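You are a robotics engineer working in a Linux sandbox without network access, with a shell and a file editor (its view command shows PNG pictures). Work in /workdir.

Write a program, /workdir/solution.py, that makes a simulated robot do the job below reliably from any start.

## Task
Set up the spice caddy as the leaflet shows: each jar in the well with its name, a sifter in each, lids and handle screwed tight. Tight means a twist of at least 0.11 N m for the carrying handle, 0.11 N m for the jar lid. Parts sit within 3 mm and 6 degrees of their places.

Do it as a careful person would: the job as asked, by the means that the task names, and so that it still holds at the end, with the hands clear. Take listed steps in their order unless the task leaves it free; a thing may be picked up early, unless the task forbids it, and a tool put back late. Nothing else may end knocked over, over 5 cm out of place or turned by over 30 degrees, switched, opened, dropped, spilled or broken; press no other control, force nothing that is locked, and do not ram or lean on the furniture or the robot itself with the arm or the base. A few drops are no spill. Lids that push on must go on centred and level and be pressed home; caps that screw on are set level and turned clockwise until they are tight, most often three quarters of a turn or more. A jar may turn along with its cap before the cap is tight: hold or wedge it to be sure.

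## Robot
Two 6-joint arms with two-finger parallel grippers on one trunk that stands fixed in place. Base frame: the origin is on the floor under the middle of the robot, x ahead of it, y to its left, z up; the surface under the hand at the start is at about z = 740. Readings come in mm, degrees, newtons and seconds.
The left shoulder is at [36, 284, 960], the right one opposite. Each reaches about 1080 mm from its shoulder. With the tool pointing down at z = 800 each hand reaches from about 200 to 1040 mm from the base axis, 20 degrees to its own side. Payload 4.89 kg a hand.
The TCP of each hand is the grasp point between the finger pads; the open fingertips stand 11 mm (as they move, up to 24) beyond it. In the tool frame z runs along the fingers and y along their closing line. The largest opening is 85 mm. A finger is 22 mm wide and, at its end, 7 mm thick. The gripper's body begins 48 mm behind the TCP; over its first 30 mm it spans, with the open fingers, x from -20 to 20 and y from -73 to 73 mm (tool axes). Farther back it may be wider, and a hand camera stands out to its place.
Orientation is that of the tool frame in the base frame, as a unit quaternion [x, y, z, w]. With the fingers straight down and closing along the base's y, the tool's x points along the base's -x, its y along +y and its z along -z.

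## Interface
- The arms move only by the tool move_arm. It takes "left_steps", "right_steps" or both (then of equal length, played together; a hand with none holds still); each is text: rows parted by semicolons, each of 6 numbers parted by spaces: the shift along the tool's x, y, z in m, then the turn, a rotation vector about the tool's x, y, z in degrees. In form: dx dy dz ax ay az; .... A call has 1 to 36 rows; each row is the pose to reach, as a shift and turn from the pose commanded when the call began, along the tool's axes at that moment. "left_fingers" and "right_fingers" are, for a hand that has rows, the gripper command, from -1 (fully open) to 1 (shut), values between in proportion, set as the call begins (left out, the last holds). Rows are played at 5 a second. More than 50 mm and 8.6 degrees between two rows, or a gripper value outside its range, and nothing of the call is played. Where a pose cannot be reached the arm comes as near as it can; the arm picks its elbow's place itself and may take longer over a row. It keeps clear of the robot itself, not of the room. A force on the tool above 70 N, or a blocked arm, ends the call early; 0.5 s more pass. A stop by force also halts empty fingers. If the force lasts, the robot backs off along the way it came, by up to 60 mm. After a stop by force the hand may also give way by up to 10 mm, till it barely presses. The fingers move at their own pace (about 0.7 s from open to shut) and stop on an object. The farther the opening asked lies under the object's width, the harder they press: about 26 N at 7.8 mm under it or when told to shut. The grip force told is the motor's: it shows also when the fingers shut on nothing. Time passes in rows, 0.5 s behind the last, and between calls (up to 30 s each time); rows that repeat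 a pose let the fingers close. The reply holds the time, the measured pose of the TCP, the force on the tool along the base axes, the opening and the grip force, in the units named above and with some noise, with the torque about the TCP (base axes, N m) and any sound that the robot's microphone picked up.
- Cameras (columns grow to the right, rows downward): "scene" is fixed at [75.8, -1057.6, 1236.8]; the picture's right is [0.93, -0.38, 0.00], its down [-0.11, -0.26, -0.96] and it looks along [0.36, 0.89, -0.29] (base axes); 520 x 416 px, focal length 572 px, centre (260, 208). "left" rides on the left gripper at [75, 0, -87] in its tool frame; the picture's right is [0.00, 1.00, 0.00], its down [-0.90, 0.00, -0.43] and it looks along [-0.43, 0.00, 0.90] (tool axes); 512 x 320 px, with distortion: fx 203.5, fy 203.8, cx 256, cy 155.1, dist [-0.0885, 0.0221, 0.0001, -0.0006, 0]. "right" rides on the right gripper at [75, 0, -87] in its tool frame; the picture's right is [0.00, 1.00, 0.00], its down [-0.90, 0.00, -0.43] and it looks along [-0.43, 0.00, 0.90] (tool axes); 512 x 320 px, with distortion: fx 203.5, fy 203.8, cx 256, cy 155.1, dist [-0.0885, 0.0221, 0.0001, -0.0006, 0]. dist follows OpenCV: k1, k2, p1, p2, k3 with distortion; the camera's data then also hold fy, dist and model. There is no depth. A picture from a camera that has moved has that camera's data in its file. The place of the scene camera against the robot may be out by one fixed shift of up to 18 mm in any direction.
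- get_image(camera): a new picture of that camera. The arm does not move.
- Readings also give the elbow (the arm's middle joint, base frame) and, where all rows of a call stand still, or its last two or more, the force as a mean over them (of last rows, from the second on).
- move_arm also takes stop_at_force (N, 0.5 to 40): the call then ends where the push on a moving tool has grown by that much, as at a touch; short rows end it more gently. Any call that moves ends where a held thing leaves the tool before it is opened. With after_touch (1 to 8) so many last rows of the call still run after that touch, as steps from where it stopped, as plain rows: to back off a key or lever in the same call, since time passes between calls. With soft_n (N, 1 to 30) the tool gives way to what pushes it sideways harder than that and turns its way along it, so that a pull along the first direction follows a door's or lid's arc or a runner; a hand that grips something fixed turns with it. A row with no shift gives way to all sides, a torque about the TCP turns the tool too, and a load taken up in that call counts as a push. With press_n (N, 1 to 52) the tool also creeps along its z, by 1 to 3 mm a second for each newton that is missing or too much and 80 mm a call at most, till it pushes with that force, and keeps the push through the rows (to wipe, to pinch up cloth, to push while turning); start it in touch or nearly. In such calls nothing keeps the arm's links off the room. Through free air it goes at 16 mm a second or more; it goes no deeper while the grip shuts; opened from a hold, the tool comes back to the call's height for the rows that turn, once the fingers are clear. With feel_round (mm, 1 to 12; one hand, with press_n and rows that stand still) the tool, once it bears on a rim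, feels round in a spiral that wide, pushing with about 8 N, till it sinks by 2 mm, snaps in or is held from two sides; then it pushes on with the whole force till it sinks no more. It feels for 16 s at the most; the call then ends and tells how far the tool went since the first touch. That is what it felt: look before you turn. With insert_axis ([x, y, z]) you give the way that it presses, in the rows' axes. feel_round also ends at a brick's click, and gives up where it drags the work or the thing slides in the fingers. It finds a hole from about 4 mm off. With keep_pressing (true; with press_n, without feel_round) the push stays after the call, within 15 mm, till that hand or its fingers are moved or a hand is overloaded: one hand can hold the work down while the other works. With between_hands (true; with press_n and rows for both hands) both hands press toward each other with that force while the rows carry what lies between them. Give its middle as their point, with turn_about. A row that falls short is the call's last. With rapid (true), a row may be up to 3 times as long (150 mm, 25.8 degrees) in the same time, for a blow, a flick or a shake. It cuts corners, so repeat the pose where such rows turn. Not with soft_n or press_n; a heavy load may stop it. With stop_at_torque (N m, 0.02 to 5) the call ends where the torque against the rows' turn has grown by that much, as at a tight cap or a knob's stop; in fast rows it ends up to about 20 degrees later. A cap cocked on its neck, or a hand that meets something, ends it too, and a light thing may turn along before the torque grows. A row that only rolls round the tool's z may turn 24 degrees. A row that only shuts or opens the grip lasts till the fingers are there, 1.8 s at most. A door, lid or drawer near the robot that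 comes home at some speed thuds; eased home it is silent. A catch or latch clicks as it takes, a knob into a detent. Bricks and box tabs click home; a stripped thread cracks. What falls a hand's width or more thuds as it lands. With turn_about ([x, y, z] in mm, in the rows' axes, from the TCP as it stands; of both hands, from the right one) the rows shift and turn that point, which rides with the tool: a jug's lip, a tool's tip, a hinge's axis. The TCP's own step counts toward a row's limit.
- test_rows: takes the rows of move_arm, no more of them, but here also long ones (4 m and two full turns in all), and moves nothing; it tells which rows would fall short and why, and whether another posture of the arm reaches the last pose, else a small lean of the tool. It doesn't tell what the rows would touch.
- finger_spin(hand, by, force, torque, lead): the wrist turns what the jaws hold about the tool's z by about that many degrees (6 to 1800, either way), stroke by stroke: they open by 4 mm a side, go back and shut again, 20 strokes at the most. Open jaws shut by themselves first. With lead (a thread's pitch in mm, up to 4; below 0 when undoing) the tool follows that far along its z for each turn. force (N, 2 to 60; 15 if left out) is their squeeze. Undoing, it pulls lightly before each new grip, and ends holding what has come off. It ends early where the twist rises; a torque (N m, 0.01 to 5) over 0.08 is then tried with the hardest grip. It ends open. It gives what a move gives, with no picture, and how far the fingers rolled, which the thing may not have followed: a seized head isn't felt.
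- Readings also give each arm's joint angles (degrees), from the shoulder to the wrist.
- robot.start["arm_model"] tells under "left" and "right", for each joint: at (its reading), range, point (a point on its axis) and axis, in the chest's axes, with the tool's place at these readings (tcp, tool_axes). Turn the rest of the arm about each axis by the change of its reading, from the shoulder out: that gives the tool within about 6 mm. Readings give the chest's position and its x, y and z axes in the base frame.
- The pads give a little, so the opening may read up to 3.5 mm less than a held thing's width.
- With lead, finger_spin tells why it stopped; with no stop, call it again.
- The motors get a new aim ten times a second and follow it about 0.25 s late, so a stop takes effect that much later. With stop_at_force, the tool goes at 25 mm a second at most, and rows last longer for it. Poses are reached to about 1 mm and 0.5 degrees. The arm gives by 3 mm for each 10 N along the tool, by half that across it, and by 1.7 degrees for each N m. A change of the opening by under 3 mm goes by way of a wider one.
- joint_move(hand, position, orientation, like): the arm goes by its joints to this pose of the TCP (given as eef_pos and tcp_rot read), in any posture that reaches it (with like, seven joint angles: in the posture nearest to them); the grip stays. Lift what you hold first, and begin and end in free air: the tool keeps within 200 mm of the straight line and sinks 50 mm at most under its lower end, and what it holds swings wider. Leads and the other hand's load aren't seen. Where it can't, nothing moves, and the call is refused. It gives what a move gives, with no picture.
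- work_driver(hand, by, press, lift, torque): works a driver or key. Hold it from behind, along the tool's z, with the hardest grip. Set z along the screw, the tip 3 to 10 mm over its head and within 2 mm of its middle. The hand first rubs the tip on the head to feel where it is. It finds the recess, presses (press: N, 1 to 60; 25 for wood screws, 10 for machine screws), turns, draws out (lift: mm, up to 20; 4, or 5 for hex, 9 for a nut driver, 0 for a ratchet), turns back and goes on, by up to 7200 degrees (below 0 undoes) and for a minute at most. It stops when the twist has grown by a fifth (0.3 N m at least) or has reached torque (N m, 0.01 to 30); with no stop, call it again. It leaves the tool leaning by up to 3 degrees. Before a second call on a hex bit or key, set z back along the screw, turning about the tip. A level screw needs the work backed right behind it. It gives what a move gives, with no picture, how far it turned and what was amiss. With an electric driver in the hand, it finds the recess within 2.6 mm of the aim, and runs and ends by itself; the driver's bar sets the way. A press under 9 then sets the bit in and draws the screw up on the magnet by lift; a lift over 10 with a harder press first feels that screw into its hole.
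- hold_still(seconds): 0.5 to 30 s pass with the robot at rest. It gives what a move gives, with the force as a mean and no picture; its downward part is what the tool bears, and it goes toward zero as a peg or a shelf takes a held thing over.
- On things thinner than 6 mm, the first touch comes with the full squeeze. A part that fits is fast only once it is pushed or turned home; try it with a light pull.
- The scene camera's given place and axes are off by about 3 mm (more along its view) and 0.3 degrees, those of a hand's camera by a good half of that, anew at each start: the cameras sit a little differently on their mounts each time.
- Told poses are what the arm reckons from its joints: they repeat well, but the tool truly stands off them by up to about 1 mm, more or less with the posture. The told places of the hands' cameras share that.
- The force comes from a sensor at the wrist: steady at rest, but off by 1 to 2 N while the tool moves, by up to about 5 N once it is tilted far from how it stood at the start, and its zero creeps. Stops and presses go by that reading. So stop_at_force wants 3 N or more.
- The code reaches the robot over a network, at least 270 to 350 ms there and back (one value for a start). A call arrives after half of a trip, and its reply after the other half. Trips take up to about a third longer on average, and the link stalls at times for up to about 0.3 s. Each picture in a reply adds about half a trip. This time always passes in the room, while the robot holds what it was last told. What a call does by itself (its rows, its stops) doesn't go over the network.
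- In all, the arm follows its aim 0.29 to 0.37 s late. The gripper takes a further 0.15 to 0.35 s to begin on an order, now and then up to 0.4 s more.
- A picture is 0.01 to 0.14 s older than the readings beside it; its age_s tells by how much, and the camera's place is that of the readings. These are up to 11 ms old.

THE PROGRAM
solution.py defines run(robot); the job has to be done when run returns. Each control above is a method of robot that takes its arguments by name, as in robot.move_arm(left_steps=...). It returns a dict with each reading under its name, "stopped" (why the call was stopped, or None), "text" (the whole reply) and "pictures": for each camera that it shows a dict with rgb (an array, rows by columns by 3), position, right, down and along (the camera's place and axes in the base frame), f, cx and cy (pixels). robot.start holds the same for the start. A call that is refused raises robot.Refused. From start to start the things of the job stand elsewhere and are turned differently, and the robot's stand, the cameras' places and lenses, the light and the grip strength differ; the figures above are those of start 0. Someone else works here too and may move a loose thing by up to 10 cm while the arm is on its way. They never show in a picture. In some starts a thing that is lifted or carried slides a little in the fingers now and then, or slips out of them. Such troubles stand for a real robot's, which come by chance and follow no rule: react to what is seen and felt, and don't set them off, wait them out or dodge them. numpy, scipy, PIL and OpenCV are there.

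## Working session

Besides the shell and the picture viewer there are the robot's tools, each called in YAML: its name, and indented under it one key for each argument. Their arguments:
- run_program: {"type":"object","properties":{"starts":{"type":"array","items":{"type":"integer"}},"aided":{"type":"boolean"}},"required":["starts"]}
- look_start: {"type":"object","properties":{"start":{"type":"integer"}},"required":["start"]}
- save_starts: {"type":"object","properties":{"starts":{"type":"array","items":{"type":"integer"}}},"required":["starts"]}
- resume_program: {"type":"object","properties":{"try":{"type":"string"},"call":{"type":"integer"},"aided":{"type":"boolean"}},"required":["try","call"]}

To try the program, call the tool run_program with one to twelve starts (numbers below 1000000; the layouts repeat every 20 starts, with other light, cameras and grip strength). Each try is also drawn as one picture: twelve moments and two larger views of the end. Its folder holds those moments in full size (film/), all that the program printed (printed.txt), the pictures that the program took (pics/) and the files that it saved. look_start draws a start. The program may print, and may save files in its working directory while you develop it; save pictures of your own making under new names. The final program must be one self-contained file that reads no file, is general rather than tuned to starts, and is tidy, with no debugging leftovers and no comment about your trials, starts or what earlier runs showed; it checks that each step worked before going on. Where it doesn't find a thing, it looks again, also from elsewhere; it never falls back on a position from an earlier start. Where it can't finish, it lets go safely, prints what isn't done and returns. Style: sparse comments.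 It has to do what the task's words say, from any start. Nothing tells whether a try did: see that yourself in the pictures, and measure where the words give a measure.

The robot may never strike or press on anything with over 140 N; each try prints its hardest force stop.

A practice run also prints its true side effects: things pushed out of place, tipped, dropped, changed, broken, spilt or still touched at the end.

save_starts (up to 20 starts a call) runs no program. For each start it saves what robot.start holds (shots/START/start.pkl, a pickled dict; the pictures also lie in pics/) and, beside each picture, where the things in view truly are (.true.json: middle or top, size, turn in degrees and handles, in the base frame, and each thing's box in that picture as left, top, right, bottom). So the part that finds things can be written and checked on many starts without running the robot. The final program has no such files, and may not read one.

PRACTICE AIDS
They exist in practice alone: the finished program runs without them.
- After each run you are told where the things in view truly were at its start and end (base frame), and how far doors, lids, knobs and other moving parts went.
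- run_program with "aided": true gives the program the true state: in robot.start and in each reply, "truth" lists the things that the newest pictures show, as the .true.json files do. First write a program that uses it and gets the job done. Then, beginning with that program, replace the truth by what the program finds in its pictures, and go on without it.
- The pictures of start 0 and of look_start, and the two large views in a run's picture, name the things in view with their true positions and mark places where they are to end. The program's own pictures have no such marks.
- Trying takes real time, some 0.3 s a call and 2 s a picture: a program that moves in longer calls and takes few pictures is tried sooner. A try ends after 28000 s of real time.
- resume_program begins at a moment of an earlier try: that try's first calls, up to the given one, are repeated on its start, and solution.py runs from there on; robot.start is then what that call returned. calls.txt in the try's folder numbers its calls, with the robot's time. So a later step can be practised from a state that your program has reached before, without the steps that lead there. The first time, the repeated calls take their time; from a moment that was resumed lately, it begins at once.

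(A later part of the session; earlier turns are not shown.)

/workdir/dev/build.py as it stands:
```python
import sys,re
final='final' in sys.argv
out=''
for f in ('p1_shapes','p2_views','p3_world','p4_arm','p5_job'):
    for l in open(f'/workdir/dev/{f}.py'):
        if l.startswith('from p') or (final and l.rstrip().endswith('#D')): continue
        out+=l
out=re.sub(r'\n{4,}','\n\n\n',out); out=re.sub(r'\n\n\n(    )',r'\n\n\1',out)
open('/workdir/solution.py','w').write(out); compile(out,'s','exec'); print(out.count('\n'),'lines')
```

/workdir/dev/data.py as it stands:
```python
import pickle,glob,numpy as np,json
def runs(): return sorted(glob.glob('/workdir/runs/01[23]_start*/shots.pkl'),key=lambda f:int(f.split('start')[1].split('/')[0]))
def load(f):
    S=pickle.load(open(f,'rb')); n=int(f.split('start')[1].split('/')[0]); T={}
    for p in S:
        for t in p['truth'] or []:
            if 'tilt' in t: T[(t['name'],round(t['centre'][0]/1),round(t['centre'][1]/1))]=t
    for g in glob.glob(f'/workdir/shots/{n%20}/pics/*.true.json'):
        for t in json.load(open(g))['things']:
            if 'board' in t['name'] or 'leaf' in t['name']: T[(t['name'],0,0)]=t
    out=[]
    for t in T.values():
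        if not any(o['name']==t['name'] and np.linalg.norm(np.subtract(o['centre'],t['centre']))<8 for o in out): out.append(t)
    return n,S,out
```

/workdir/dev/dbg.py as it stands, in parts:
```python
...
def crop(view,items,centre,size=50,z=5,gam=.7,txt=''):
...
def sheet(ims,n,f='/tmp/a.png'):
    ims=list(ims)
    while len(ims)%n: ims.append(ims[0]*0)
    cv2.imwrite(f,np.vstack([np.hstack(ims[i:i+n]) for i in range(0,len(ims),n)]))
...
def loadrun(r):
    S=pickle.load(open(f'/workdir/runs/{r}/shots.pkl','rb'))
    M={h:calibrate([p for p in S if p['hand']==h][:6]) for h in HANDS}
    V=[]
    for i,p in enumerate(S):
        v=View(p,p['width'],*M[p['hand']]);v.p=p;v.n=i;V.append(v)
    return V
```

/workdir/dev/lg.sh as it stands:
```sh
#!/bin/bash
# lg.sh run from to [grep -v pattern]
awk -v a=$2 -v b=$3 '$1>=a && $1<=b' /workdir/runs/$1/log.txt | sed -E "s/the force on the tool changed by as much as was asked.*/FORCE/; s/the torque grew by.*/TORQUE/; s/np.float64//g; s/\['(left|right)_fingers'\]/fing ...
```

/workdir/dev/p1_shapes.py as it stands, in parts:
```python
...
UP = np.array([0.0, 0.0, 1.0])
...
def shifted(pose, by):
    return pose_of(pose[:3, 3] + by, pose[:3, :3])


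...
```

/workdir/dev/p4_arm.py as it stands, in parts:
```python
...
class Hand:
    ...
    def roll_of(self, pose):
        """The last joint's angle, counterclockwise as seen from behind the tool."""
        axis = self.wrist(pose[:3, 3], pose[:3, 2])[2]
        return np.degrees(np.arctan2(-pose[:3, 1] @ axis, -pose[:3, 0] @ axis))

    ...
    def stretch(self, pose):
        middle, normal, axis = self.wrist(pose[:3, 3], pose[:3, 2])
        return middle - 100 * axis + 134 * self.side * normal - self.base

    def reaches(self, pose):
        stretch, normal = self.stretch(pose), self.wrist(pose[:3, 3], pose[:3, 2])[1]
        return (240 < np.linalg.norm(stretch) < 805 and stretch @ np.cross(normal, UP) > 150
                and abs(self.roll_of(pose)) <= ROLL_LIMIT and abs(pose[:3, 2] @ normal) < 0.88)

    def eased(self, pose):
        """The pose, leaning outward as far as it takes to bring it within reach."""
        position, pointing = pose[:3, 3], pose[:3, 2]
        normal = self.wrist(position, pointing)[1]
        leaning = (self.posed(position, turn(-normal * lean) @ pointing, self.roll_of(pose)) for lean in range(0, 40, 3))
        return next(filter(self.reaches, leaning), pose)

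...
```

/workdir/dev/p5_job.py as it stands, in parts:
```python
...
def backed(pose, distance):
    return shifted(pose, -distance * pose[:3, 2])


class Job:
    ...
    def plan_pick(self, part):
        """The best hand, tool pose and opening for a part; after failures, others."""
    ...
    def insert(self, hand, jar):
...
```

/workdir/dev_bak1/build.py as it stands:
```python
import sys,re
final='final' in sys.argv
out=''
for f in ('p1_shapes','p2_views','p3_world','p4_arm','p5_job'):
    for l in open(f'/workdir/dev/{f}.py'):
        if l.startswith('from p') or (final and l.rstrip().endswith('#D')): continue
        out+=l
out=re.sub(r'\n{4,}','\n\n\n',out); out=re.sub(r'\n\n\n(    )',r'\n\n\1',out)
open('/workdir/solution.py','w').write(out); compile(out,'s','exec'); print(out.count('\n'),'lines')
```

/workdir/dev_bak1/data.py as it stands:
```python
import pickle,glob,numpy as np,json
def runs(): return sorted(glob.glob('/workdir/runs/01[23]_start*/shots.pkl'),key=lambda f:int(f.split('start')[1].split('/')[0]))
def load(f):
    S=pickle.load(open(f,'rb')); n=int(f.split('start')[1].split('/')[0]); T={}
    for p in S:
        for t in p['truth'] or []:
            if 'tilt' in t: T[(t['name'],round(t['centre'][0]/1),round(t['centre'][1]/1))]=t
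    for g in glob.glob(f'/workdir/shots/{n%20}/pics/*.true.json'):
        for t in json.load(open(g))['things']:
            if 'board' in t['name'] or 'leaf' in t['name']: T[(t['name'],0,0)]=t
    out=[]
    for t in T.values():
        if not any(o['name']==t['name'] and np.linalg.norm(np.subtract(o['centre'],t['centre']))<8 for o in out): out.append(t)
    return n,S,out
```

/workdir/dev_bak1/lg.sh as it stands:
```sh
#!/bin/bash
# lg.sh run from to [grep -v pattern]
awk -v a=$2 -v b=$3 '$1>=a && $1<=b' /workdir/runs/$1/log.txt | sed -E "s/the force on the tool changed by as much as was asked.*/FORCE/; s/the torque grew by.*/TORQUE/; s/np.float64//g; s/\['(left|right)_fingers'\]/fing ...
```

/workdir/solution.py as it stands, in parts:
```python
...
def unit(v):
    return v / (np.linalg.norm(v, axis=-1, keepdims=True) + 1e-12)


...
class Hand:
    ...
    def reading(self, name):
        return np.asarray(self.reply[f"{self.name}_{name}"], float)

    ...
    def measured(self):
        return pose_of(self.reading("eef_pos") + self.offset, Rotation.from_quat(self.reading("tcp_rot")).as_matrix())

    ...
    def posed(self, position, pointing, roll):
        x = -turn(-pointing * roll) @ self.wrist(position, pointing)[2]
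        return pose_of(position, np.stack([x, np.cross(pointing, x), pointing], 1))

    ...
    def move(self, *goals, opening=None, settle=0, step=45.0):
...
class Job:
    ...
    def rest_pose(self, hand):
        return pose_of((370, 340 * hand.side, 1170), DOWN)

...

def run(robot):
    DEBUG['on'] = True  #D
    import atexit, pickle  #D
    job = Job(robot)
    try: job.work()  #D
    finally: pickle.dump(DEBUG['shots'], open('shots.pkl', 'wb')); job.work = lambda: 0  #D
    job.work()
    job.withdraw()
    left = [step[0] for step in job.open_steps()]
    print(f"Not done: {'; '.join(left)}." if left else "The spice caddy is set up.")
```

run_program:
  starts: [1,2,4,5,6,7,8,9,10,11,12,19]
  aided: true

```text
start 1: the program ran to its end; ended at 1115 s after 522 calls; force stops 0; side effects: none; picture: runs/016_start1/film.png
truly, at the start (base frame, mm): spice caddy middle [625.0, 75.0, 775.0], turned -90.0 degrees; paprika jar middle [657.0, 367.0, 802.0], turned -167.0 degrees; sifter insert middle [703.0, 427.0, 759.0], turned -101.0 degrees; chives jar middle [635.0, -131.0, 802.0], turned -127.0 degrees; sifter insert middle [770.0, 382.0, 759.0], turned -50.0 degrees; garlic jar middle [598.0, 287.0, 802.0], turned 18.0 degrees; sifter insert middle [614.0, 475.0, 747.0], turned 50.0 degrees; pepper jar middle [475.0, 44.0, 762.0], turned 168.0 degrees; sifter insert middle [790.0, 142.0, 759.0], turned 33.0 degrees; carrying handle middle [880.0, -191.0, 815.0], turned -66.0 degrees; jar lid middle [587.0, -308.0, 752.0], turned 135.0 degrees; jar lid middle [559.0, -197.0, 764.0], turned 178.0 degrees; jar lid middle [697.0, -298.0, 760.0], turned -147.0 degrees; jar lid middle [809.0, -94.0, 764.0], turned -97.0 degrees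; short walnut board middle [685.0, 75.0, 752.0], turned -90.0 degrees; spice caddy leaflet middle [962.0, 71.0, 873.0], turned -90.0 degrees
truly, at the end (base frame, mm): spice caddy middle [625.0, 75.0, 775.0], turned -90.0 degrees; paprika jar middle [625.0, 201.0, 812.0], turned 179.0 degrees; chives jar middle [625.0, 127.0, 812.0], turned 88.0 degrees; garlic jar middle [625.0, 23.0, 812.0], turned 89.0 degrees; pepper jar middle [626.0, -51.0, 812.0], turned -1.0 degrees; carrying handle middle [625.0, 75.0, 863.0], turned -76.0 degrees; jar lid middle [626.0, -51.0, 861.0], turned 154.0 degrees; jar lid middle [625.0, 201.0, 861.0], turned 46.0 degrees; jar lid middle [625.0, 127.0, 861.0], turned 132.0 degrees; jar lid middle [625.0, 23.0, 861.0], turned -145.0 degrees
Setback: the pepper jar was not gripped squarely.
Setback: the pepper jar was not gripped squarely.
Setback: the lid does not go in.
The spice caddy is set up.

start 2: the program ran to its end; ended at 814 s after 389 calls; force stops 0; side effects: none; picture: runs/016_start2/film.png
truly, at the start (base frame, mm): spice caddy middle [516.0, 30.0, 771.0], turned 19.0 degrees; paprika jar middle [780.0, 245.0, 802.0], turned 50.0 degrees; sifter insert middle [530.0, 340.0, 750.0], turned 159.0 degrees; chives jar middle [792.0, -184.0, 802.0], turned 164.0 degrees; sifter insert middle [608.0, 290.0, 759.0], turned 91.0 degrees; garlic jar middle [805.0, 171.0, 802.0], turned 1.0 degrees; sifter insert middle [756.0, 383.0, 759.0], turned -165.0 degrees; pepper jar middle [745.0, 70.0, 802.0], turned -90.0 degrees; sifter insert middle [626.0, 406.0, 747.0], turned -161.0 degrees; carrying handle middle [764.0, -5.0, 827.0], turned 109.0 degrees; jar lid middle [510.0, -259.0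, 752.0], turned -130.0 degrees; jar lid middle [846.0, -255.0, 758.0], turned 23.0 degrees; jar lid middle [673.0, -366.0, 752.0], turned -2.0 degrees; jar lid middle [618.0, -299.0, 764.0], turned 26.0 degrees; short walnut board middle [685.0, 25.0, 752.0], turned -90.0 degrees
truly, at the end (base frame, mm): spice caddy middle [515.0, 30.0, 771.0], turned 18.0 degrees; paprika jar middle [394.0, -9.0, 802.0], turned 17.0 degrees; chives jar middle [464.0, 14.0, 805.0], turned -163.0 degrees; garlic jar middle [563.0, 46.0, 810.0], turned -73.0 degrees; pepper jar middle [633.0, 69.0, 813.0], turned -162.0 degrees; carrying handle middle [511.0, 30.0, 859.0], turned -159.0 degrees; jar lid middle [630.0, 69.0, 862.0], turned -93.0 degrees; jar lid middle [391.0, -9.0, 850.0], turned -19.0 degrees; jar lid middle [462.0, 14.0, 854.0], turned 12.0 degrees; jar lid middle [560.0, 46.0, 859.0], turned 103.0 degrees
The spice caddy is set up.

start 4: the program ran to its end; ended at 817 s after 374 calls; force stops 0; side effects: none; picture: runs/016_start4/film.png
truly, at the start (base frame, mm): spice caddy middle [597.0, -18.0, 773.0], turned -123.0 degrees; paprika jar middle [821.0, -46.0, 802.0], turned 95.0 degrees; sifter insert middle [738.0, 203.0, 759.0], turned -171.0 degrees; chives jar middle [849.0, -389.0, 802.0], turned 45.0 degrees; sifter insert middle [803.0, 210.0, 759.0], turned 115.0 degrees; garlic jar middle [780.0, 99.0, 802.0], turned -91.0 degrees; sifter insert middle [583.0, 210.0, 759.0], turned -31.0 degrees; pepper jar middle [692.0, 296.0, 802.0], turned -143.0 degrees; sifter insert middle [606.0, 298.0, 759.0], turned -33.0 degrees; carrying handle middle [761.0, -351.0, 827.0], turned -118.0 degrees; jar lid middle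 [678.0, -419.0, 752.0], turned -110.0 degrees; jar lid middle [610.0, -321.0, 764.0], turned 103.0 degrees; jar lid middle [546.0, -231.0, 752.0], turned 19.0 degrees; jar lid middle [748.0, -275.0, 764.0], turned 32.0 degrees; short walnut board middle [718.0, -36.0, 752.0], turned -91.0 degrees
truly, at the end (base frame, mm): spice caddy middle [596.0, -16.0, 773.0], turned -121.0 degrees; paprika jar middle [659.0, 92.0, 813.0], turned 58.0 degrees; chives jar middle [620.0, 28.0, 811.0], turned -32.0 degrees; garlic jar middle [567.0, -61.0, 808.0], turned -32.0 degrees; pepper jar middle [530.0, -124.0, 807.0], turned 149.0 degrees; carrying handle middle [592.0, -16.0, 861.0], turned -139.0 degrees; jar lid middle [656.0, 92.0, 862.0], turned 179.0 degrees; jar lid middle [528.0, -124.0, 855.0], turned 0.0 degrees; jar lid middle [564.0, -61.0, 857.0], turned -27.0 degrees; jar lid middle [618.0, 28.0, 860.0], turned -170.0 degrees
The spice caddy is set up.

start 5: the program ran to its end; ended at 1092 s after 530 calls; force stops 0; side effects: none; picture: runs/016_start5/film.png
truly, at the start (base frame, mm): spice caddy middle [575.0, 75.0, 775.0], turned -90.0 degrees; paprika jar middle [740.0, -98.0, 802.0], turned -110.0 degrees; sifter insert middle [485.0, 110.0, 753.0], turned -59.0 degrees; chives jar middle [394.0, -229.0, 762.0], turned -103.0 degrees; sifter insert middle [485.0, 231.0, 753.0], turned -95.0 degrees; garlic jar middle [729.0, 290.0, 802.0], turned 134.0 degrees; sifter insert middle [567.0, 290.0, 759.0], turned 81.0 degrees; pepper jar middle [556.0, -173.0, 802.0], turned 176.0 degrees; sifter insert middle [647.0, 473.0, 747.0], turned 146.0 degrees; carrying handle middle [740.0, -362.0, 753.0], turned 177.0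 degrees; jar lid middle [578.0, -305.0, 758.0], turned 178.0 degrees; jar lid middle [801.0, -215.0, 752.0], turned 143.0 degrees; jar lid middle [684.0, 71.0, 764.0], turned 70.0 degrees; jar lid middle [481.0, -31.0, 759.0], turned 23.0 degrees; short walnut board middle [635.0, 75.0, 752.0], turned -90.0 degrees; spice caddy leaflet middle [906.0, 141.0, 873.0], turned -93.0 degrees
truly, at the end (base frame, mm): spice caddy middle [575.0, 75.0, 775.0], turned -90.0 degrees; paprika jar middle [575.0, 201.0, 812.0], turned -91.0 degrees; chives jar middle [575.0, 127.0, 812.0], turned -2.0 degrees; garlic jar middle [575.0, 23.0, 812.0], turned 178.0 degrees; pepper jar middle [576.0, -52.0, 812.0], turned 179.0 degrees; carrying handle middle [575.0, 75.0, 863.0], turned 158.0 degrees; jar lid middle [575.0, 127.0, 861.0], turned 87.0 degrees; jar lid middle [575.0, 23.0, 861.0], turned 111.0 degrees; jar lid middle [576.0, -52.0, 861.0], turned -63.0 degrees; jar lid middle [575.0, 201.0, 861.0], turned -117.0 degrees
Setback: the handle cannot be reached.
Setback: the chives jar was not gripped squarely.
Setback: the chives jar was not gripped squarely.
Setback: the right hand has no free way.
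The spice caddy is set up.

start 6: the program ran to its end; ended at 585 s after 278 calls; force stops 0; side effects: none; picture: runs/016_start6/film.png
truly, at the start (base frame, mm): spice caddy middle [523.0, 73.0, 771.0], turned -18.0 degrees; paprika jar middle [600.0, -280.0, 802.0], turned 104.0 degrees; sifter insert middle [566.0, 344.0, 753.0], turned -152.0 degrees; chives jar middle [814.0, -332.0, 802.0], turned 136.0 degrees; sifter insert middle [808.0, 203.0, 759.0], turned -113.0 degrees; garlic jar middle [589.0, -109.0, 802.0], turned -59.0 degrees; sifter insert middle [675.0, -102.0, 759.0], turned 163.0 degrees; pepper jar middle [772.0, 281.0, 802.0], turned -37.0 degrees; sifter insert middle [691.0, 319.0, 759.0], turned 113.0 degrees; carrying handle middle [812.0, 23.0, 827.0], turned 103.0 degrees; jar lid middle [526.0, -365.0, 758.0], turned -90.0 degrees; jar lid middle [685.0, -180.0, 764.0], turned -63.0 degrees; jar lid middle [715.0, -398.0, 760.0], turned -109.0 degrees; jar lid middle [769.0, -233.0, 764.0], turned -87.0 degrees; short walnut board middle [685.0, -25.0, 752.0], turned -90.0 degrees
truly, at the end (base frame, mm): spice caddy middle [523.0, 72.0, 771.0], turned -17.0 degrees; paprika jar middle [400.0, 110.0, 802.0], turned 162.0 degrees; sifter insert middle [639.0, 34.0, 865.0], turned 118.0 degrees; chives jar middle [472.0, 88.0, 805.0], turned 163.0 degrees; sifter insert middle [398.0, 109.0, 853.0], turned 93.0 degrees; garlic jar middle [570.0, 57.0, 810.0], turned 73.0 degrees; sifter insert middle [567.0, 57.0, 861.0], turned -99.0 degrees; pepper jar middle [642.0, 34.0, 814.0], turned -107.0 degrees; sifter insert middle [468.0, 88.0, 856.0], turned 94.0 degrees; carrying handle middle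 [518.0, 72.0, 859.0], turned 153.0 degrees; jar lid middle [526.0, -365.0, 758.0], turned -90.0 degrees; jar lid middle [639.0, 34.0, 867.0], turned 24.0 degrees; jar lid middle [715.0, -398.0, 760.0], turned -109.0 degrees; jar lid middle [568.0, 57.0, 863.0], turned 56.0 degrees
Setback: the left hand has no free way.
Setback: the left hand has no free way.
Setback: the left hand has no free way.
Setback: the sifter slipped out of the fingers.
Setback: the left hand has no free way.
Setback: the left hand has no free way.
Setback: the left hand has no free way.
Setback: the left hand has no free way.
Setback: the left hand has no free way.
Not done: tighten the lid of the garlic jar; tighten the lid of the pepper jar; set a lid on the chives jar; set a lid on the paprika jar; tighten the lid of the chives jar; tighten the lid of the paprika jar.

start 7: the program ran to its end; ended at 584 s after 302 calls; force stops 0; side effects: none; picture: runs/016_start7/film.png
truly, at the start (base frame, mm): spice caddy middle [540.0, 51.0, 772.0], turned -146.0 degrees; paprika jar middle [922.0, -220.0, 762.0], turned -163.0 degrees; sifter insert middle [520.0, 232.0, 747.0], turned -145.0 degrees; chives jar middle [805.0, 98.0, 802.0], turned 117.0 degrees; sifter insert middle [677.0, 282.0, 759.0], turned 79.0 degrees; garlic jar middle [636.0, 500.0, 762.0], turned -90.0 degrees; sifter insert middle [533.0, 417.0, 753.0], turned -119.0 degrees; pepper jar middle [620.0, 273.0, 802.0], turned -178.0 degrees; sifter insert middle [536.0, 307.0, 754.0], turned 96.0 degrees; carrying handle middle [551.0, -110.0, 827.0], turned 111.0 degrees; jar lid middle [709.0, -301.0, 759.0], turned 80.0 degrees; jar lid middle [601.0, -175.0, 764.0], turned 159.0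 degrees; jar lid middle [766.0, -226.0, 764.0], turned 144.0 degrees; jar lid middle [639.0, -251.0, 764.0], turned -174.0 degrees; short walnut board middle [685.0, 75.0, 752.0], turned -90.0 degrees; spice caddy leaflet middle [961.0, 28.0, 873.0], turned -90.0 degrees
truly, at the end (base frame, mm): spice caddy middle [540.0, 51.0, 772.0], turned -146.0 degrees; paprika jar middle [922.0, -220.0, 762.0], turned -163.0 degrees; sifter insert middle [520.0, 232.0, 747.0], turned -145.0 degrees; chives jar middle [581.0, 80.0, 811.0], turned -56.0 degrees; sifter insert middle [677.0, 282.0, 759.0], turned 79.0 degrees; garlic jar middle [494.0, 23.0, 806.0], turned 124.0 degrees; sifter insert middle [533.0, 418.0, 753.0], turned -119.0 degrees; pepper jar middle [432.0, -18.0, 802.0], turned 124.0 degrees; sifter insert middle [536.0, 308.0, 753.0], turned 98.0 degrees; carrying handle middle [534.0, 51.0, 860.0], turned -153.0 degrees; jar lid middle [709.0, -301.0, 759.0], turned 79.0 degrees; jar lid middle [601.0, -175.0, 764.0], turned 159.0 degrees; jar lid middle [766.0, -226.0, 764.0], turned 144.0 degrees; jar lid middle [639.0, -251.0, 764.0], turned -174.0 degrees
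Setback: the paprika jar cannot be reached.
Setback: the paprika jar was not found.
Setback: the paprika jar was not found.
Setback: the paprika jar was not found.
Setback: the paprika jar cannot be reached.
Not done: put the paprika jar in its well; put a sifter in the garlic jar; put a sifter in the chives jar; put a sifter in the pepper jar; put a sifter in the paprika jar; set a lid on the garlic jar; set a lid on the pepper jar; tighten the lid of the garlic jar; tighten the lid of the pepper jar; set a lid on the chives jar; set a lid on the paprika jar; tighten the lid of the chives jar; tighten the lid of the paprika jar.

start 8: the program ran to its end; ended at 1034 s after 498 calls; force stops 0; side effects: none; picture: runs/016_start8/film.png
truly, at the start (base frame, mm): spice caddy middle [675.0, -25.0, 775.0], turned -90.0 degrees; paprika jar middle [723.0, -304.0, 802.0], turned 31.0 degrees; sifter insert middle [568.0, -39.0, 747.0], turned -72.0 degrees; chives jar middle [764.0, -231.0, 802.0], turned 32.0 degrees; sifter insert middle [789.0, 328.0, 759.0], turned -129.0 degrees; garlic jar middle [507.0, 252.0, 762.0], turned -80.0 degrees; sifter insert middle [862.0, -20.0, 759.0], turned 161.0 degrees; pepper jar middle [821.0, 211.0, 802.0], turned -40.0 degrees; sifter insert middle [575.0, 165.0, 747.0], turned 20.0 degrees; carrying handle middle [511.0, -139.0, 753.0], turned 94.0 degrees; jar lid middle [588.0, -354.0, 762.0], turned 141.0 degrees; jar lid middle [587.0, -212.0, 761.0], turned -4.0 degrees; jar lid middle [870.0, -363.0, 764.0], turned -120.0 degrees; jar lid middle [736.0, -380.0, 764.0], turned -127.0 degrees; short walnut board middle [735.0, -25.0, 752.0], turned -90.0 degrees
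truly, at the end (base frame, mm): spice caddy middle [675.0, -25.0, 775.0], turned -90.0 degrees; paprika jar middle [676.0, 101.0, 812.0], turned -1.0 degrees; chives jar middle [675.0, 27.0, 812.0], turned -92.0 degrees; garlic jar middle [674.0, -77.0, 812.0], turned -92.0 degrees; pepper jar middle [675.0, -151.0, 812.0], turned 89.0 degrees; carrying handle middle [675.0, -25.0, 863.0], turned 55.0 degrees; jar lid middle [675.0, 27.0, 861.0], turned -38.0 degrees; jar lid middle [676.0, 101.0, 861.0], turned -137.0 degrees; jar lid middle [675.0, -151.0, 861.0], turned 165.0 degrees; jar lid middle [674.0, -77.0, 861.0], turned -144.0 degrees
Setback: the pepper jar does not go in.
Setback: the pepper jar slipped out of the fingers.
The spice caddy is set up.

start 9: the program ran to its end; ended at 1110 s after 530 calls; force stops 0; side effects: none; picture: runs/016_start9/film.png
truly, at the start (base frame, mm): spice caddy middle [599.0, -29.0, 775.0], turned 93.0 degrees; paprika jar middle [710.0, 124.0, 802.0], turned 58.0 degrees; sifter insert middle [754.0, 200.0, 759.0], turned -67.0 degrees; chives jar middle [738.0, -170.0, 802.0], turned -115.0 degrees; sifter insert middle [485.0, 321.0, 753.0], turned 119.0 degrees; garlic jar middle [624.0, 411.0, 762.0], turned -118.0 degrees; sifter insert middle [600.0, 193.0, 759.0], turned -132.0 degrees; pepper jar middle [717.0, -11.0, 802.0], turned -54.0 degrees; sifter insert middle [484.0, 121.0, 754.0], turned -118.0 degrees; carrying handle middle [580.0, -268.0, 827.0], turned 58.0 degrees; jar lid middle [487.0, -221.0, 761.0], turned -90.0 degrees; jar lid middle [482.0, -341.0, 760.0], turned -33.0 degrees; jar lid middle [464.0, -31.0, 752.0], turned -30.0 degrees; jar lid middle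 [741.0, -342.0, 764.0], turned -20.0 degrees; short walnut board middle [635.0, -25.0, 752.0], turned -90.0 degrees
truly, at the end (base frame, mm): spice caddy middle [600.0, -29.0, 775.0], turned 93.0 degrees; paprika jar middle [606.0, -155.0, 812.0], turned 91.0 degrees; chives jar middle [602.0, -81.0, 812.0], turned 2.0 degrees; garlic jar middle [596.0, 23.0, 812.0], turned 92.0 degrees; pepper jar middle [593.0, 97.0, 812.0], turned 2.0 degrees; carrying handle middle [600.0, -29.0, 863.0], turned 62.0 degrees; jar lid middle [602.0, -81.0, 861.0], turned -112.0 degrees; jar lid middle [606.0, -155.0, 861.0], turned -23.0 degrees; jar lid middle [596.0, 23.0, 861.0], turned 148.0 degrees; jar lid middle [593.0, 97.0, 861.0], turned -149.0 degrees
Setback: the sifter was not gripped squarely.
Setback: the lid does not sit well in the fingers.
The spice caddy is set up.

start 10: the program ran to its end; ended at 392 s after 188 calls; force stops 0; side effects: none; picture: runs/016_start10/film.png
truly, at the start (base frame, mm): spice caddy middle [625.0, -25.0, 775.0], turned -90.0 degrees; paprika jar middle [470.0, 117.0, 762.0], turned -9.0 degrees; sifter insert middle [765.0, 89.0, 759.0], turned 26.0 degrees; chives jar middle [466.0, 48.0, 762.0], turned -49.0 degrees; sifter insert middle [765.0, 232.0, 759.0], turned -148.0 degrees; garlic jar middle [794.0, -146.0, 802.0], turned 2.0 degrees; sifter insert middle [513.0, 152.0, 747.0], turned -142.0 degrees; pepper jar middle [645.0, 257.0, 802.0], turned -34.0 degrees; sifter insert middle [535.0, 218.0, 753.0], turned -118.0 degrees; carrying handle middle [464.0, -136.0, 753.0], turned 84.0 degrees; jar lid middle [553.0, -248.0, 764.0], turned 45.0 degrees; jar lid middle [521.0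, -342.0, 752.0], turned -16.0 degrees; jar lid middle [652.0, -398.0, 760.0], turned -152.0 degrees; jar lid middle [841.0, -353.0, 759.0], turned -126.0 degrees; short walnut board middle [685.0, -25.0, 752.0], turned -90.0 degrees
truly, at the end (base frame, mm): spice caddy middle [626.0, -25.0, 775.0], turned -90.0 degrees; paprika jar middle [470.0, 117.0, 762.0], turned -9.0 degrees; sifter insert middle [765.0, 89.0, 759.0], turned 26.0 degrees; chives jar middle [626.0, 28.0, 812.0], turned 90.0 degrees; sifter insert middle [765.0, 232.0, 759.0], turned -148.0 degrees; garlic jar middle [625.0, -78.0, 812.0], turned 90.0 degrees; sifter insert middle [513.0, 152.0, 747.0], turned -142.0 degrees; pepper jar middle [625.0, -152.0, 812.0], turned 0.0 degrees; sifter insert middle [535.0, 218.0, 753.0], turned -118.0 degrees; carrying handle middle [626.0, -25.0, 863.0], turned 44.0 degrees; jar lid middle [554.0, -248.0, 764.0], turned 46.0 degrees; jar lid middle [521.0, -342.0, 752.0], turned -16.0 degrees; jar lid middle [652.0, -398.0, 759.0], turned -153.0 degrees; jar lid middle [841.0, -353.0, 759.0], turned -126.0 degrees
Setback: the chives jar was not gripped squarely.
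Setback: the left arm was stopped (out of reach).
Setback: the left arm was stopped (out of reach).
Setback: the left arm was stopped (out of reach).
Setback: the left arm was stopped (out of reach).
Setback: the left arm was stopped (out of reach).
Setback: the left arm was stopped (out of reach).
Not done: put the paprika jar in its well; put a sifter in the garlic jar; put a sifter in the chives jar; put a sifter in the pepper jar; put a sifter in the paprika jar; set a lid on the garlic jar; set a lid on the pepper jar; tighten the lid of the garlic jar; tighten the lid of the pepper jar; set a lid on the chives jar; set a lid on the paprika jar; tighten the lid of the chives jar; tighten the lid of the paprika jar.

start 11: the program ran to its end; ended at 1032 s after 497 calls; force stops 0; side effects: none; picture: runs/016_start11/film.png
truly, at the start (base frame, mm): spice caddy middle [625.0, 75.0, 775.0], turned -90.0 degrees; paprika jar middle [476.0, -187.0, 762.0], turned -91.0 degrees; sifter insert middle [761.0, 117.0, 759.0], turned 150.0 degrees; chives jar middle [766.0, -23.0, 802.0], turned -80.0 degrees; sifter insert middle [784.0, 344.0, 759.0], turned 77.0 degrees; garlic jar middle [768.0, 214.0, 802.0], turned 38.0 degrees; sifter insert middle [687.0, 406.0, 759.0], turned 162.0 degrees; pepper jar middle [512.0, 243.0, 790.0], turned -119.0 degrees; sifter insert middle [551.0, 325.0, 759.0], turned 119.0 degrees; carrying handle middle [910.0, -238.0, 753.0], turned 85.0 degrees; jar lid middle [525.0, 52.0, 758.0], turned 133.0 degrees; jar lid middle [605.0, -296.0, 760.0], turned 26.0 degrees; jar lid middle [764.0, -125.0, 764.0], turned -127.0 degrees; jar lid middle [713.0, -213.0, 764.0], turned -108.0 degrees;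 short walnut board middle [685.0, 75.0, 752.0], turned -90.0 degrees
truly, at the end (base frame, mm): spice caddy middle [626.0, 75.0, 775.0], turned -90.0 degrees; paprika jar middle [626.0, 201.0, 812.0], turned 89.0 degrees; chives jar middle [625.0, 127.0, 812.0], turned 179.0 degrees; garlic jar middle [625.0, 23.0, 812.0], turned 89.0 degrees; pepper jar middle [627.0, -51.0, 812.0], turned -90.0 degrees; carrying handle middle [626.0, 75.0, 863.0], turned -153.0 degrees; jar lid middle [625.0, 127.0, 861.0], turned -41.0 degrees; jar lid middle [626.0, 201.0, 861.0], turned -13.0 degrees; jar lid middle [627.0, -51.0, 861.0], turned 138.0 degrees; jar lid middle [625.0, 23.0, 861.0], turned -139.0 degrees
Setback: the left hand has no free way.
Setback: the paprika jar was not gripped squarely.
The spice caddy is set up.

start 12: the program ran to its end; ended at 948 s after 458 calls; force stops 0; side effects: none; picture: runs/016_start12/film.png
truly, at the start (base frame, mm): spice caddy middle [521.0, 104.0, 771.0], turned -138.0 degrees; paprika jar middle [548.0, 294.0, 802.0], turned 152.0 degrees; sifter insert middle [679.0, 428.0, 759.0], turned 146.0 degrees; chives jar middle [927.0, -173.0, 762.0], turned 161.0 degrees; sifter insert middle [620.0, 496.0, 753.0], turned 167.0 degrees; garlic jar middle [765.0, 411.0, 802.0], turned -136.0 degrees; sifter insert middle [678.0, 272.0, 759.0], turned 7.0 degrees; pepper jar middle [788.0, 155.0, 802.0], turned 150.0 degrees; sifter insert middle [763.0, 494.0, 754.0], turned -48.0 degrees; carrying handle middle [672.0, -74.0, 827.0], turned 159.0 degrees; jar lid middle [570.0, -74.0, 764.0], turned 115.0 degrees; jar lid middle [666.0, -156.0, 764.0], turned 107.0 degrees; jar lid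 middle [746.0, -249.0, 759.0], turned -132.0 degrees; jar lid middle [518.0, -188.0, 752.0], turned 165.0 degrees; short walnut board middle [685.0, 125.0, 752.0], turned -90.0 degrees; spice caddy leaflet middle [949.0, 142.0, 873.0], turned -93.0 degrees
truly, at the end (base frame, mm): spice caddy middle [519.0, 105.0, 771.0], turned -137.0 degrees; paprika jar middle [609.0, 191.0, 813.0], turned 131.0 degrees; chives jar middle [554.0, 140.0, 810.0], turned -49.0 degrees; garlic jar middle [478.0, 69.0, 805.0], turned -138.0 degrees; pepper jar middle [424.0, 20.0, 802.0], turned 132.0 degrees; carrying handle middle [514.0, 105.0, 859.0], turned 100.0 degrees; jar lid middle [422.0, 20.0, 851.0], turned -19.0 degrees; jar lid middle [475.0, 69.0, 854.0], turned 13.0 degrees; jar lid middle [606.0, 191.0, 861.0], turned 141.0 degrees; jar lid middle [552.0, 140.0, 858.0], turned -69.0 degrees
The spice caddy is set up.

start 19: the program ran to its end; ended at 879 s after 416 calls; force stops 0; side effects: none; picture: runs/016_start19/film.png
truly, at the start (base frame, mm): spice caddy middle [545.0, -32.0, 773.0], turned 144.0 degrees; paprika jar middle [745.0, -70.0, 802.0], turned -90.0 degrees; sifter insert middle [571.0, 195.0, 759.0], turned -113.0 degrees; chives jar middle [767.0, -141.0, 802.0], turned -14.0 degrees; sifter insert middle [556.0, 297.0, 759.0], turned 71.0 degrees; garlic jar middle [779.0, 98.0, 802.0], turned 21.0 degrees; sifter insert middle [683.0, 139.0, 759.0], turned -115.0 degrees; pepper jar middle [699.0, 437.0, 762.0], turned -158.0 degrees; sifter insert middle [795.0, 189.0, 759.0], turned -161.0 degrees; carrying handle middle [761.0, -248.0, 827.0], turned -147.0 degrees; jar lid middle [556.0, -246.0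, 764.0], turned 1.0 degrees; jar lid middle [533.0, -322.0, 760.0], turned 90.0 degrees; jar lid middle [598.0, -416.0, 752.0], turned 1.0 degrees; jar lid middle [806.0, 3.0, 764.0], turned -77.0 degrees; short walnut board middle [685.0, -25.0, 752.0], turned -90.0 degrees
truly, at the end (base frame, mm): spice caddy middle [542.0, -33.0, 772.0], turned 143.0 degrees; paprika jar middle [640.0, -109.0, 815.0], turned -39.0 degrees; chives jar middle [581.0, -64.0, 811.0], turned 52.0 degrees; garlic jar middle [498.0, -2.0, 806.0], turned -38.0 degrees; pepper jar middle [439.0, 42.0, 802.0], turned -127.0 degrees; carrying handle middle [537.0, -33.0, 860.0], turned -99.0 degrees; jar lid middle [436.0, 42.0, 851.0], turned -91.0 degrees; jar lid middle [637.0, -109.0, 864.0], turned 67.0 degrees; jar lid middle [495.0, -2.0, 855.0], turned -41.0 degrees; jar lid middle [578.0, -64.0, 860.0], turned -41.0 degrees; short walnut board middle [685.0, -25.0, 752.0], turned -90.0 degrees
Setback: the left hand has no free way.
The spice caddy is set up.
```

```bash
cd /workdir; cat > dev/sb.py <<'E'
import sys,re,glob
pat,n=sys.argv[1],int(sys.argv[2]); key=sys.argv[3] if len(sys.argv)>3 else ''
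def short(l):
    l=re.sub(r"the force on the tool changed by as much as was asked.*","FORCE",l);l=re.sub(r"the torque grew by.*","TORQUE",l)
    l=re.sub(r"\['(left|right)_fingers'\]","fing",l);l=re.sub(r"\['stop_at_(force|torque)'\]",r"\1",l)
    return re.sub(r' +',' ',l.replace('np.float64','')).replace('[ ','[').rstrip().removesuffix('[]')[:170]
for f in sorted(glob.glob(f'/workdir/runs/{pat}/log.txt')):
    L=[l for l in open(f) if ' pic ' not in l or key=='pic'];seen=set()
    for i,l in enumerate(L):
        if 'SETBACK' in l and key in l and l[6:] not in seen:
            seen.add(l[6:]);print('==',f.split('/')[-2]);print('\n'.join(short(x) for x in L[max(i-n,0):i+1]))
E
python3 dev/sb.py '016*' 7 "squarely" | grep -v "TRUE hover"; python3 dev/sb.py '016*' 3 "free way";  python3 dev/sb.py '016*' 5 "out of reach"
```

```text
== 016_start1
 227 plan_pick pepper jar right -42 70.0 tilt 90
 233 right fing [420.2 68.2 825.8] F [-2.2 -0.7 -1.0] Tz 0.150 w 70.0 0.0 
 233 track pepper jar [0.6 -1.1 0.0] 0.17
 233 TRUE pick pepper jar [475.0, 44.0, 762.0] err [1.1 -0.9 0.0] tilt 90.0/90 yaw 134.0/168
 238 right force [473.1 45.6 769.8] F [-2.9 0.3 -0.6] Tz 0.100 w 70.0 0.1 
 240 right fing [472.9 45.6 769.4] F [-2.0 0.0 -0.2] Tz 0.080 w 46.9 32.6 
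 242 right fing [472.9 45.6 769.4] F [-1.8 0.2 -0.5] Tz 0.060 w 70.0 0.1 
 242 SETBACK the pepper jar was not gripped squarely
== 016_start10
 247 plan_pick chives jar left -44 70.0 tilt 90
 251 left fing [434.2 31.0 825.8] F [1.0 1.4 -0.5] Tz -0.280 w 70.1 0.0 
 251 track chives jar [-0.2 -0.5 0.0] 0.14
 251 TRUE pick chives jar [479.0, -7.0, 762.0] err [0.8 -1.5 0.1] tilt 90.0/90 yaw 47.5/140
 256 left force [477.0 -6.2 769.8] F [1.6 1.4 0.4] Tz -0.370 w 70.1 0.1 
 258 left fing [477.1 -6.2 769.8] F [2.1 1.6 -0.1] Tz -0.390 w 46.8 42.0 
 260 left fing [477.1 -6.2 769.8] F [1.9 1.3 -0.3] Tz -0.360 w 70.1 0.0 
 260 SETBACK the chives jar was not gripped squarely
== 016_start11
 364 plan_pick paprika jar left -10 70.0 tilt 90
 379 left fing [417.3 -187.6 826.3] F [0.4 0.1 0.3] Tz -0.020 w 70.3 0.1 
 379 track paprika jar [2.6 0.7 0.0] 0.10
 379 TRUE pick paprika jar [476.0, -187.0, 762.0] err [3.0 0.1 0.0] tilt 90.0/90 yaw 175.8/-91
 384 left force [475.3 -186.9 770.1] F [0.3 0.4 0.0] Tz -0.050 w 70.3 0.1 
 386 left fing [474.9 -187.0 770.1] F [0.4 0.1 0.1] Tz -0.010 w 48.1 25.9 
 388 left fing [474.9 -187.0 770.1] F [0.6 0.2 -0.4] Tz -0.040 w 70.3 0.0 
 388 SETBACK the paprika jar was not gripped squarely
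== 016_start5
 291 plan_pick chives jar left -5 70.0 tilt 90
 296 left fing [336.5 -215.2 824.8] F [-0.1 -1.6 1.6] Tz 0.190 w 70.4 0.0 
 296 track chives jar [0.5 -0.6 0.0] 0.08
 296 TRUE pick chives jar [394.0, -229.0, 762.0] err [0.7 0.2 0.0] tilt 90.0/90 yaw 150.7/-103
 301 left force [393.3 -228.6 769.8] F [0.0 -1.6 1.5] Tz 0.190 w 70.4 0.0 
 303 left fing [393.1 -228.5 769.8] F [0.1 -1.6 1.6] Tz 0.200 w 47.6 22.3 
 305 left fing [393.2 -228.5 769.8] F [0.3 -1.4 1.5] Tz 0.170 w 70.0 0.0 
 305 SETBACK the chives jar was not gripped squarely
== 016_start9
 441 plan_pick sifter left -62 61.0 tilt 0
 447 left fing [755.5 199.0 838.8] F [-0.5 -0.6 0.8] Tz -0.020 w 61.2 0.0 
 447 track sifter [0.1 0.4 -0.0] 0.47
 447 TRUE pick sifter [754.0, 200.0, 759.0] err [0.9 0.8 -0.0] tilt 0.0/0 yaw -0.0/-67
 451 left force [753.6 199.8 782.4] F [0.1 -0.2 0.6] Tz 0.000 w 61.2 0.1 
 453 left fing [753.6 199.8 782.4] F [-0.3 -0.4 0.3] Tz 0.000 w 0.0 18.0 
 455 left fing [753.6 199.8 782.4] F [-0.1 -0.5 0.5] Tz -0.010 w 61.6 0.0 
 455 SETBACK the sifter was not gripped squarely
== 016_start11
 341 left fing [495.5 -257.7 1028.6] F [0.4 -0.4 -0.1] Tz 0.010 w 85.0 0.0 
 341 track paprika jar [2.1 0.1 0.0] 0.28
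 341 plan_pick paprika jar left -10 70.0 tilt 90
 341 SETBACK the left hand has no free way
== 016_start5
 604 right force [473.3 230.1 773.3] F [0.9 0.6 0.7] Tz 0.010 w 61.2 0.1 
 607 right fing [473.2 230.1 773.2] F [0.5 0.5 0.8] Tz 0.020 w 34.8 23.2 
 608 plan_place sifter clear 19.2
 608 SETBACK the right hand has no free way
== 016_start6
 149 TRUE seated handle [522.0, 73.0, 860.0] err [0.8 0.6 -0.5] tilt 1.4/1 yaw 72.8/153
 153 STEP put the garlic jar in its well
 153 plan_pick garlic jar right -61 70.0 tilt 0
 153 SETBACK the left hand has no free way
== 016_start10
 377 seated pepper jar [-0.1 -0.1 0.7] [0.0 -0.0 0.2] 0.58
 377 TRUE seated pepper jar [625.0, -152.0, 812.0] err [1.1 -0.6 1.1] tilt 0.3/0 yaw 0.0/0
 377 STEP put the paprika jar in its well
 377 plan_pick paprika jar left -30 70.0 tilt 90
 382 left fing [425.9 107.2 943.3] F [1.5 -0.1 0.4] Tz -0.350 w 70.1 0.1 ['left hand out of reach, approached as far as the arm can: row 15 (row 15: joint 4 at its end (1
 382 SETBACK the left arm was stopped (out of reach)
```

```bash
cd /workdir; grep -h "out of reach" runs/016*/log.txt | grep -v SETB | cut -c1-900 | head -3;  dev/lg.sh 016_start1 260 330 "TRUE hover|track_caddy| pic " 150 | tail -22; python3 - <<'E'
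import pickle
s=pickle.load(open('shots/0/start.pkl','rb'))
for h in ('left','right'): print(s['arm_model'][h]['range'], s['arm_model'][h]['at'])
E
grep -c . runs/016_start10/calls.txt; tail -12 runs/016_start10/calls.txt | cut -c1-160
```

```text
  382     left ['left_fingers'] [425.9 107.2 943.3] F [ 1.5 -0.1  0.4] Tz -0.350 w 70.1 0.1 ['left hand out of reach, approached as far as the arm can: row 15 (row 15: joint 4 at its end (1 is at the shoulder); short by 24.0 mm and 4.0 degrees)']
  383     left [] [424.9 106.2 943.9] F [ 1.5  0.5 -0.1] Tz -0.400 w 70.1 0.0 ['left hand out of reach, approached as far as the arm can: row 1 (row 1: joint 4 at its end (1 is at the shoulder); short by 15.0 mm and 3.0 degrees)']
  384     left [] [422.9 105.9 945.1] F [1.4 0.3 0.2] Tz -0.390 w 70.1 0.1 ['left hand out of reach, approached as far as the arm can: row 1 (row 1: joint 4 at its end (1 is at the shoulder); short by 15.0 mm and 3.0 degrees)']
 266 find_caddy [626.2 74.5 786.7] 0.59 6464
 266 found [('caddy', [626, 75, 787], 0), ('pepper jar', [476, 44, 762], 90), ('paprika jar', [660, 368, 802], 0), ('sifter', [773, 382, 759], 0), ('s
 266 plan_pick pepper jar right -42 70.0 tilt 90
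 285 right fing [423.1 66.6 825.8] F [-2.6 0.9 -0.8] Tz 0.020 w 70.0 0.0 
 285 track pepper jar [0.5 -1.0 0.0] 0.17
 285 TRUE pick pepper jar [476.0, 44.0, 762.0] err [0.5 -0.6 -0.0] tilt 90.0/90 yaw -87.2/-24
 290 right force [473.2 45.8 770.4] F [-1.8 -0.2 -0.4] Tz 0.100 w 70.0 0.0 
 292 right fing [473.1 45.8 770.5] F [-2.3 0.0 -0.2] Tz 0.100 w 46.5 32.8 
 294 right fing [473.1 45.7 770.4] F [-2.8 -0.7 0.1] Tz 0.170 w 70.3 0.1 
 294 SETBACK the pepper jar was not gripped squarely
 294 STEP put the pepper jar in its well
 318 find_caddy [626.1 74.5 786.7] 0.60 6472
 318 found [('caddy', [626, 75, 787], 0), ('pepper jar', [476, 45, 762], 90), ('paprika jar', [660, 368, 802], 0), ('sifter', [706, 428, 759], 0), ('s
 318 plan_pick pepper jar right -40 70.0 tilt 90
[[-170.0, 170.0], [-95.0, 112.0], [0.0, 0.0], [2.0, 164.0], [-66.0, 273.0], [-170.0, 170.0], [-175.0, 175.0]] [10.0, 7.68, 0.0, 90.64, 98.29, 89.98, 10.07]
[[-170.0, 170.0], [-95.0, 112.0], [0.0, 0.0], [2.0, 164.0], [-66.0, 273.0], [-170.0, 170.0], [-175.0, 175.0]] [-1.61, 7.48, 0.0, 89.38, 96.8, 89.99, -1.54]
188
177 369.6 s move_arm
178 373.1 s move_arm
179 374.6 s move_arm
180 376.6 s move_arm
181 376.9 s get_image
182 382.2 s move_arm
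183 383.4 s move_arm
184 384.5 s move_arm
185 385.7 s move_arm
186 386.8 s move_arm
187 388.0 s move_arm
188 392.2 s move_arm
```

```bash
cd /workdir; cat > /tmp/v.py <<'E'
import sys; sys.path.insert(0,'/workdir/dev')
from dbg import *
ims=[]
for f in sorted(glob.glob('/workdir/runs/01[56]*/shots.pkl')):
    r=f.split('/')[-2];V=loadrun(r)
    for v in V:
        G=v.p['grip']
        if v.p['held'] and 'jar' in v.p['held'] and abs(G[2,2])<.95 and not V[v.n-1].p['held']:
            G2=V[v.n+1].p['grip']
            print(r,v.n,v.p['width'],G2[:3,3],G2[:3,2])
V=loadrun('016_start11');i=[int(l.split()[2]) for l in open('/workdir/runs/016_start11/log.txt') if l.split()[0]=='379' and 'pic ' in l][0]
ims.append(crop(V[i],[],(476,-187,762),70,3))
V=loadrun('016_start1');i=[int(l.split()[2]) for l in open('/workdir/runs/016_start1/log.txt') if l.split()[0]=='233' and 'pic ' in l][0]
ims.append(crop(V[i],[],(475,44,762),70,3))
sheet(ims,2)
E
python3 /tmp/v.py
```

```text
015_start0 35 44.0 [-3.58 -0.00  8.24] [-0.91  0.00 -0.42]
016_start1 51 45.5 [-3.64 -0.05  8.36] [-0.71  0.00 -0.71]
016_start10 25 43.9 [5.11 0.03 8.50] [1.00 0.00 0.02]
016_start10 41 45.6 [ 5.34 -0.06  7.18] [ 0.70 -0.00 -0.71]
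016_start11 63 44.0 [8.73 0.25 7.96] [ 0.71  0.00 -0.71]
016_start12 22 44.0 [-3.72  0.11  7.46] [-1.00 -0.00  0.02]
016_start12 25 44.8 [-3.22 -0.04 10.56] [-0.76 -0.00 -0.65]
016_start19 25 44.0 [ 0.70  0.16 11.93] [0.85 0.00 0.53]
016_start19 28 44.0 [6.99 0.03 6.40] [ 0.81  0.00 -0.59]
016_start5 67 44.0 [ 9.17 -0.28  9.16] [ 0.70 -0.00 -0.71]
016_start7 19 43.9 [-4.89 -0.02  7.54] [-1.00 -0.00 -0.00]
016_start7 22 43.9 [-5.82 -0.01  6.87] [-0.84  0.00 -0.54]
016_start8 22 46.0 [ 5.33 -0.22  6.36] [ 0.71 -0.00 -0.71]
016_start8 49 44.0 [ 9.51 -0.13  6.07] [ 0.77 -0.00 -0.64]
016_start9 19 44.0 [-3.50  0.11 12.21] [-0.87 -0.00  0.49]
016_start9 22 44.0 [-8.25  0.02 10.93] [-0.95  0.00 -0.33]
016_start9 25 44.0 [-7.49 -0.03  7.26] [-0.81  0.00 -0.58]
016_start9 32 44.0 [-8.68  0.02 11.82] [-0.84 -0.00 -0.54]
```

View /tmp/a.png

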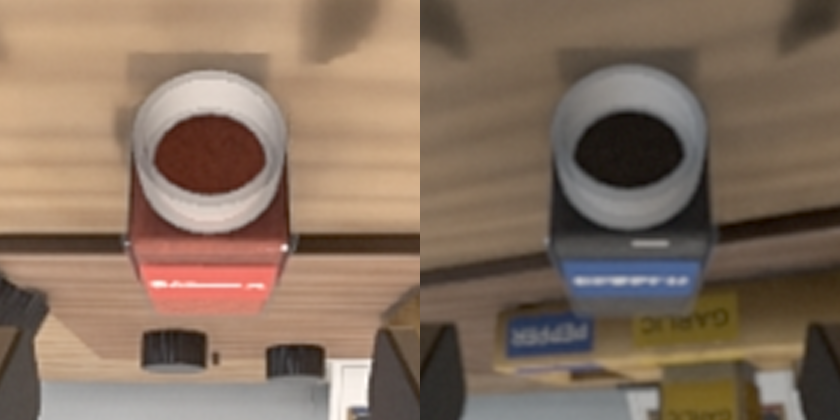

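```bash
cd /workdir; cat > /tmp/t2.py <<'E'
import sys; sys.path.insert(0,'/workdir/dev')
from dbg import *
from p5_job import *
class R: start=pickle.load(open('/workdir/shots/10/start.pkl','rb'))
j=Job(R);w=j.world=pickle.load(open(f'/tmp/w30.pkl','rb'))
for p in w.jars[:3]+[w.handle]: p.pose=None
h,g,o=j.plan_pick(w.jars[3]);print(h.name,h.base,g[:3,3],g[:3,2],R.start['chest axes'])
for P in (g,backed(g,45),backed(g,79),shifted(backed(g,79),UP*50),shifted(backed(g,79),UP*100)):
    e=h.eased(P);print(P[:3,3],h.stretch(P),np.linalg.norm(h.stretch(P)),h.reaches(P),e[:3,2],h.roll_of(P))
print(R.start['arm_model']['left']['point'])
E
python3 /tmp/t2.py; ls runs/016_start10/film; grep -n "left " runs/016_start10/log.txt | tail -14 | head -8 | cut -c1-100
```

```text
left [ 60.10 420.00 959.90] [468.97 118.43 776.53] [ 0.70 -0.10 -0.71] [[1.0, 0.0, 0.0], [0.0, 1.0, 0.0], [0.0, 0.0, 1.0]]
[468.97 118.43 776.53] [ 237.22 -123.85  -80.94] 279.576455070289 True [ 0.70 -0.10 -0.71] 13.732303235712633
[437.50 123.13 808.35] [ 210.46 -118.95  -48.68] 246.5973088832601 True [ 0.70 -0.10 -0.71] 15.163500580550542
[413.72 126.69 832.39] [ 190.80 -115.32  -24.21] 224.2516985991914 False [ 0.91 -0.23 -0.33] 16.435259682719593
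[413.72 126.69 882.39] [ 190.80 -115.32   25.79] 224.42812468222445 False [ 0.95 -0.26 -0.19] 16.435259682719593
[413.72 126.69 932.39] [ 190.80 -115.32   75.79] 235.47216814761265 False [ 0.70 -0.10 -0.71] 16.435259682719593
[[60.0, 420.0, 0.0], [22.3, 287.2, 0.0], [22.3, 287.2, 0.0], [110.4, 398.4, 421.5], [480.3, 293.5, 344.9], [445.6, 171.3, 344.9], [541.8, 144.0, 244.9]]
00_0s.png
01_18s.png
02_58s.png
03_76s.png
04_95s.png
05_120s.png
06_147s.png
07_185s.png
08_221s.png
09_268s.png
10_334s.png
11_392s.png
211:  373     left ['stop_at_force'] [ 625.8 -152.3  854.6] F [ 0.2 -0.2  0.3] Tz 0.000 w 43.9 43.6 
213:  375     left ['left_fingers'] [ 625.8 -152.3  854.6] F [ 0.3 -0.2 -0.2] Tz 0.000 w 55.9 0.0 []
219:  377 plan_pick paprika jar left -30 70.0 tilt 90
220:  382     left ['left_fingers'] [425.9 107.2 943.3] F [ 1.5 -0.1  0.4] Tz -0.350 w 70.1 0.1 ['le
221:  382 SETBACK the left arm was stopped (out of reach)
223:  383     left [] [424.9 106.2 943.9] F [ 1.5  0.5 -0.1] Tz -0.400 w 70.1 0.0 ['left hand out of
224:  383 SETBACK the left arm was stopped (out of reach)
226:  384     left [] [422.9 105.9 945.1] F [1.4 0.3 0.2] Tz -0.390 w 70.1 0.1 ['left hand out of re
```

```bash
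cd /workdir; cat > dev/exp.py <<'E'
"""python3 exp.py file.py : solution.py = debug build with run replaced by the file's"""
import sys,subprocess
subprocess.run(['python3','build.py'],cwd='/workdir/dev')
s=open('/workdir/solution.py').read()
open('/workdir/solution.py','w').write(s[:s.index('def run(robot)')]+open(sys.argv[1]).read())
E
cat > /tmp/x1.py <<'E'
def run(robot):
    j=Job(robot);h=j.hands[0];r=j.hands[1]
    r.move(j.rest_pose(r))
    for pt in ((0.7,-0.1,-0.71),(0.95,-0.26,-0.19),(0,0,-1),(-.7,0,-.7),(0,.7,-.7),(0,-.7,-.7)):
      pt=unit(np.array(pt))
      for x in (520,400,300,260,230,200,170):
        P=h.posed(np.array([x,150,1150])+242*pt,pt,16)
        try: h.move(P)
        except Problem as e:
            print(pt,x,'%.0f'%np.linalg.norm(h.stretch(h.measured())),h.stretch(h.measured()),h.reading('joint angles'),[l[60:200] for l in h.reply['text'].split('\n') if 'reach' in l or 'stopped' in l]);break
      else: print(pt,'all ok',np.linalg.norm(h.stretch(h.measured())),h.reading('joint angles'))
      h.move(h.posed(np.array([520,150,1150])+242*pt,pt,16))
E
python3 dev/exp.py /tmp/x1.py
```

```text
1687 lines
```

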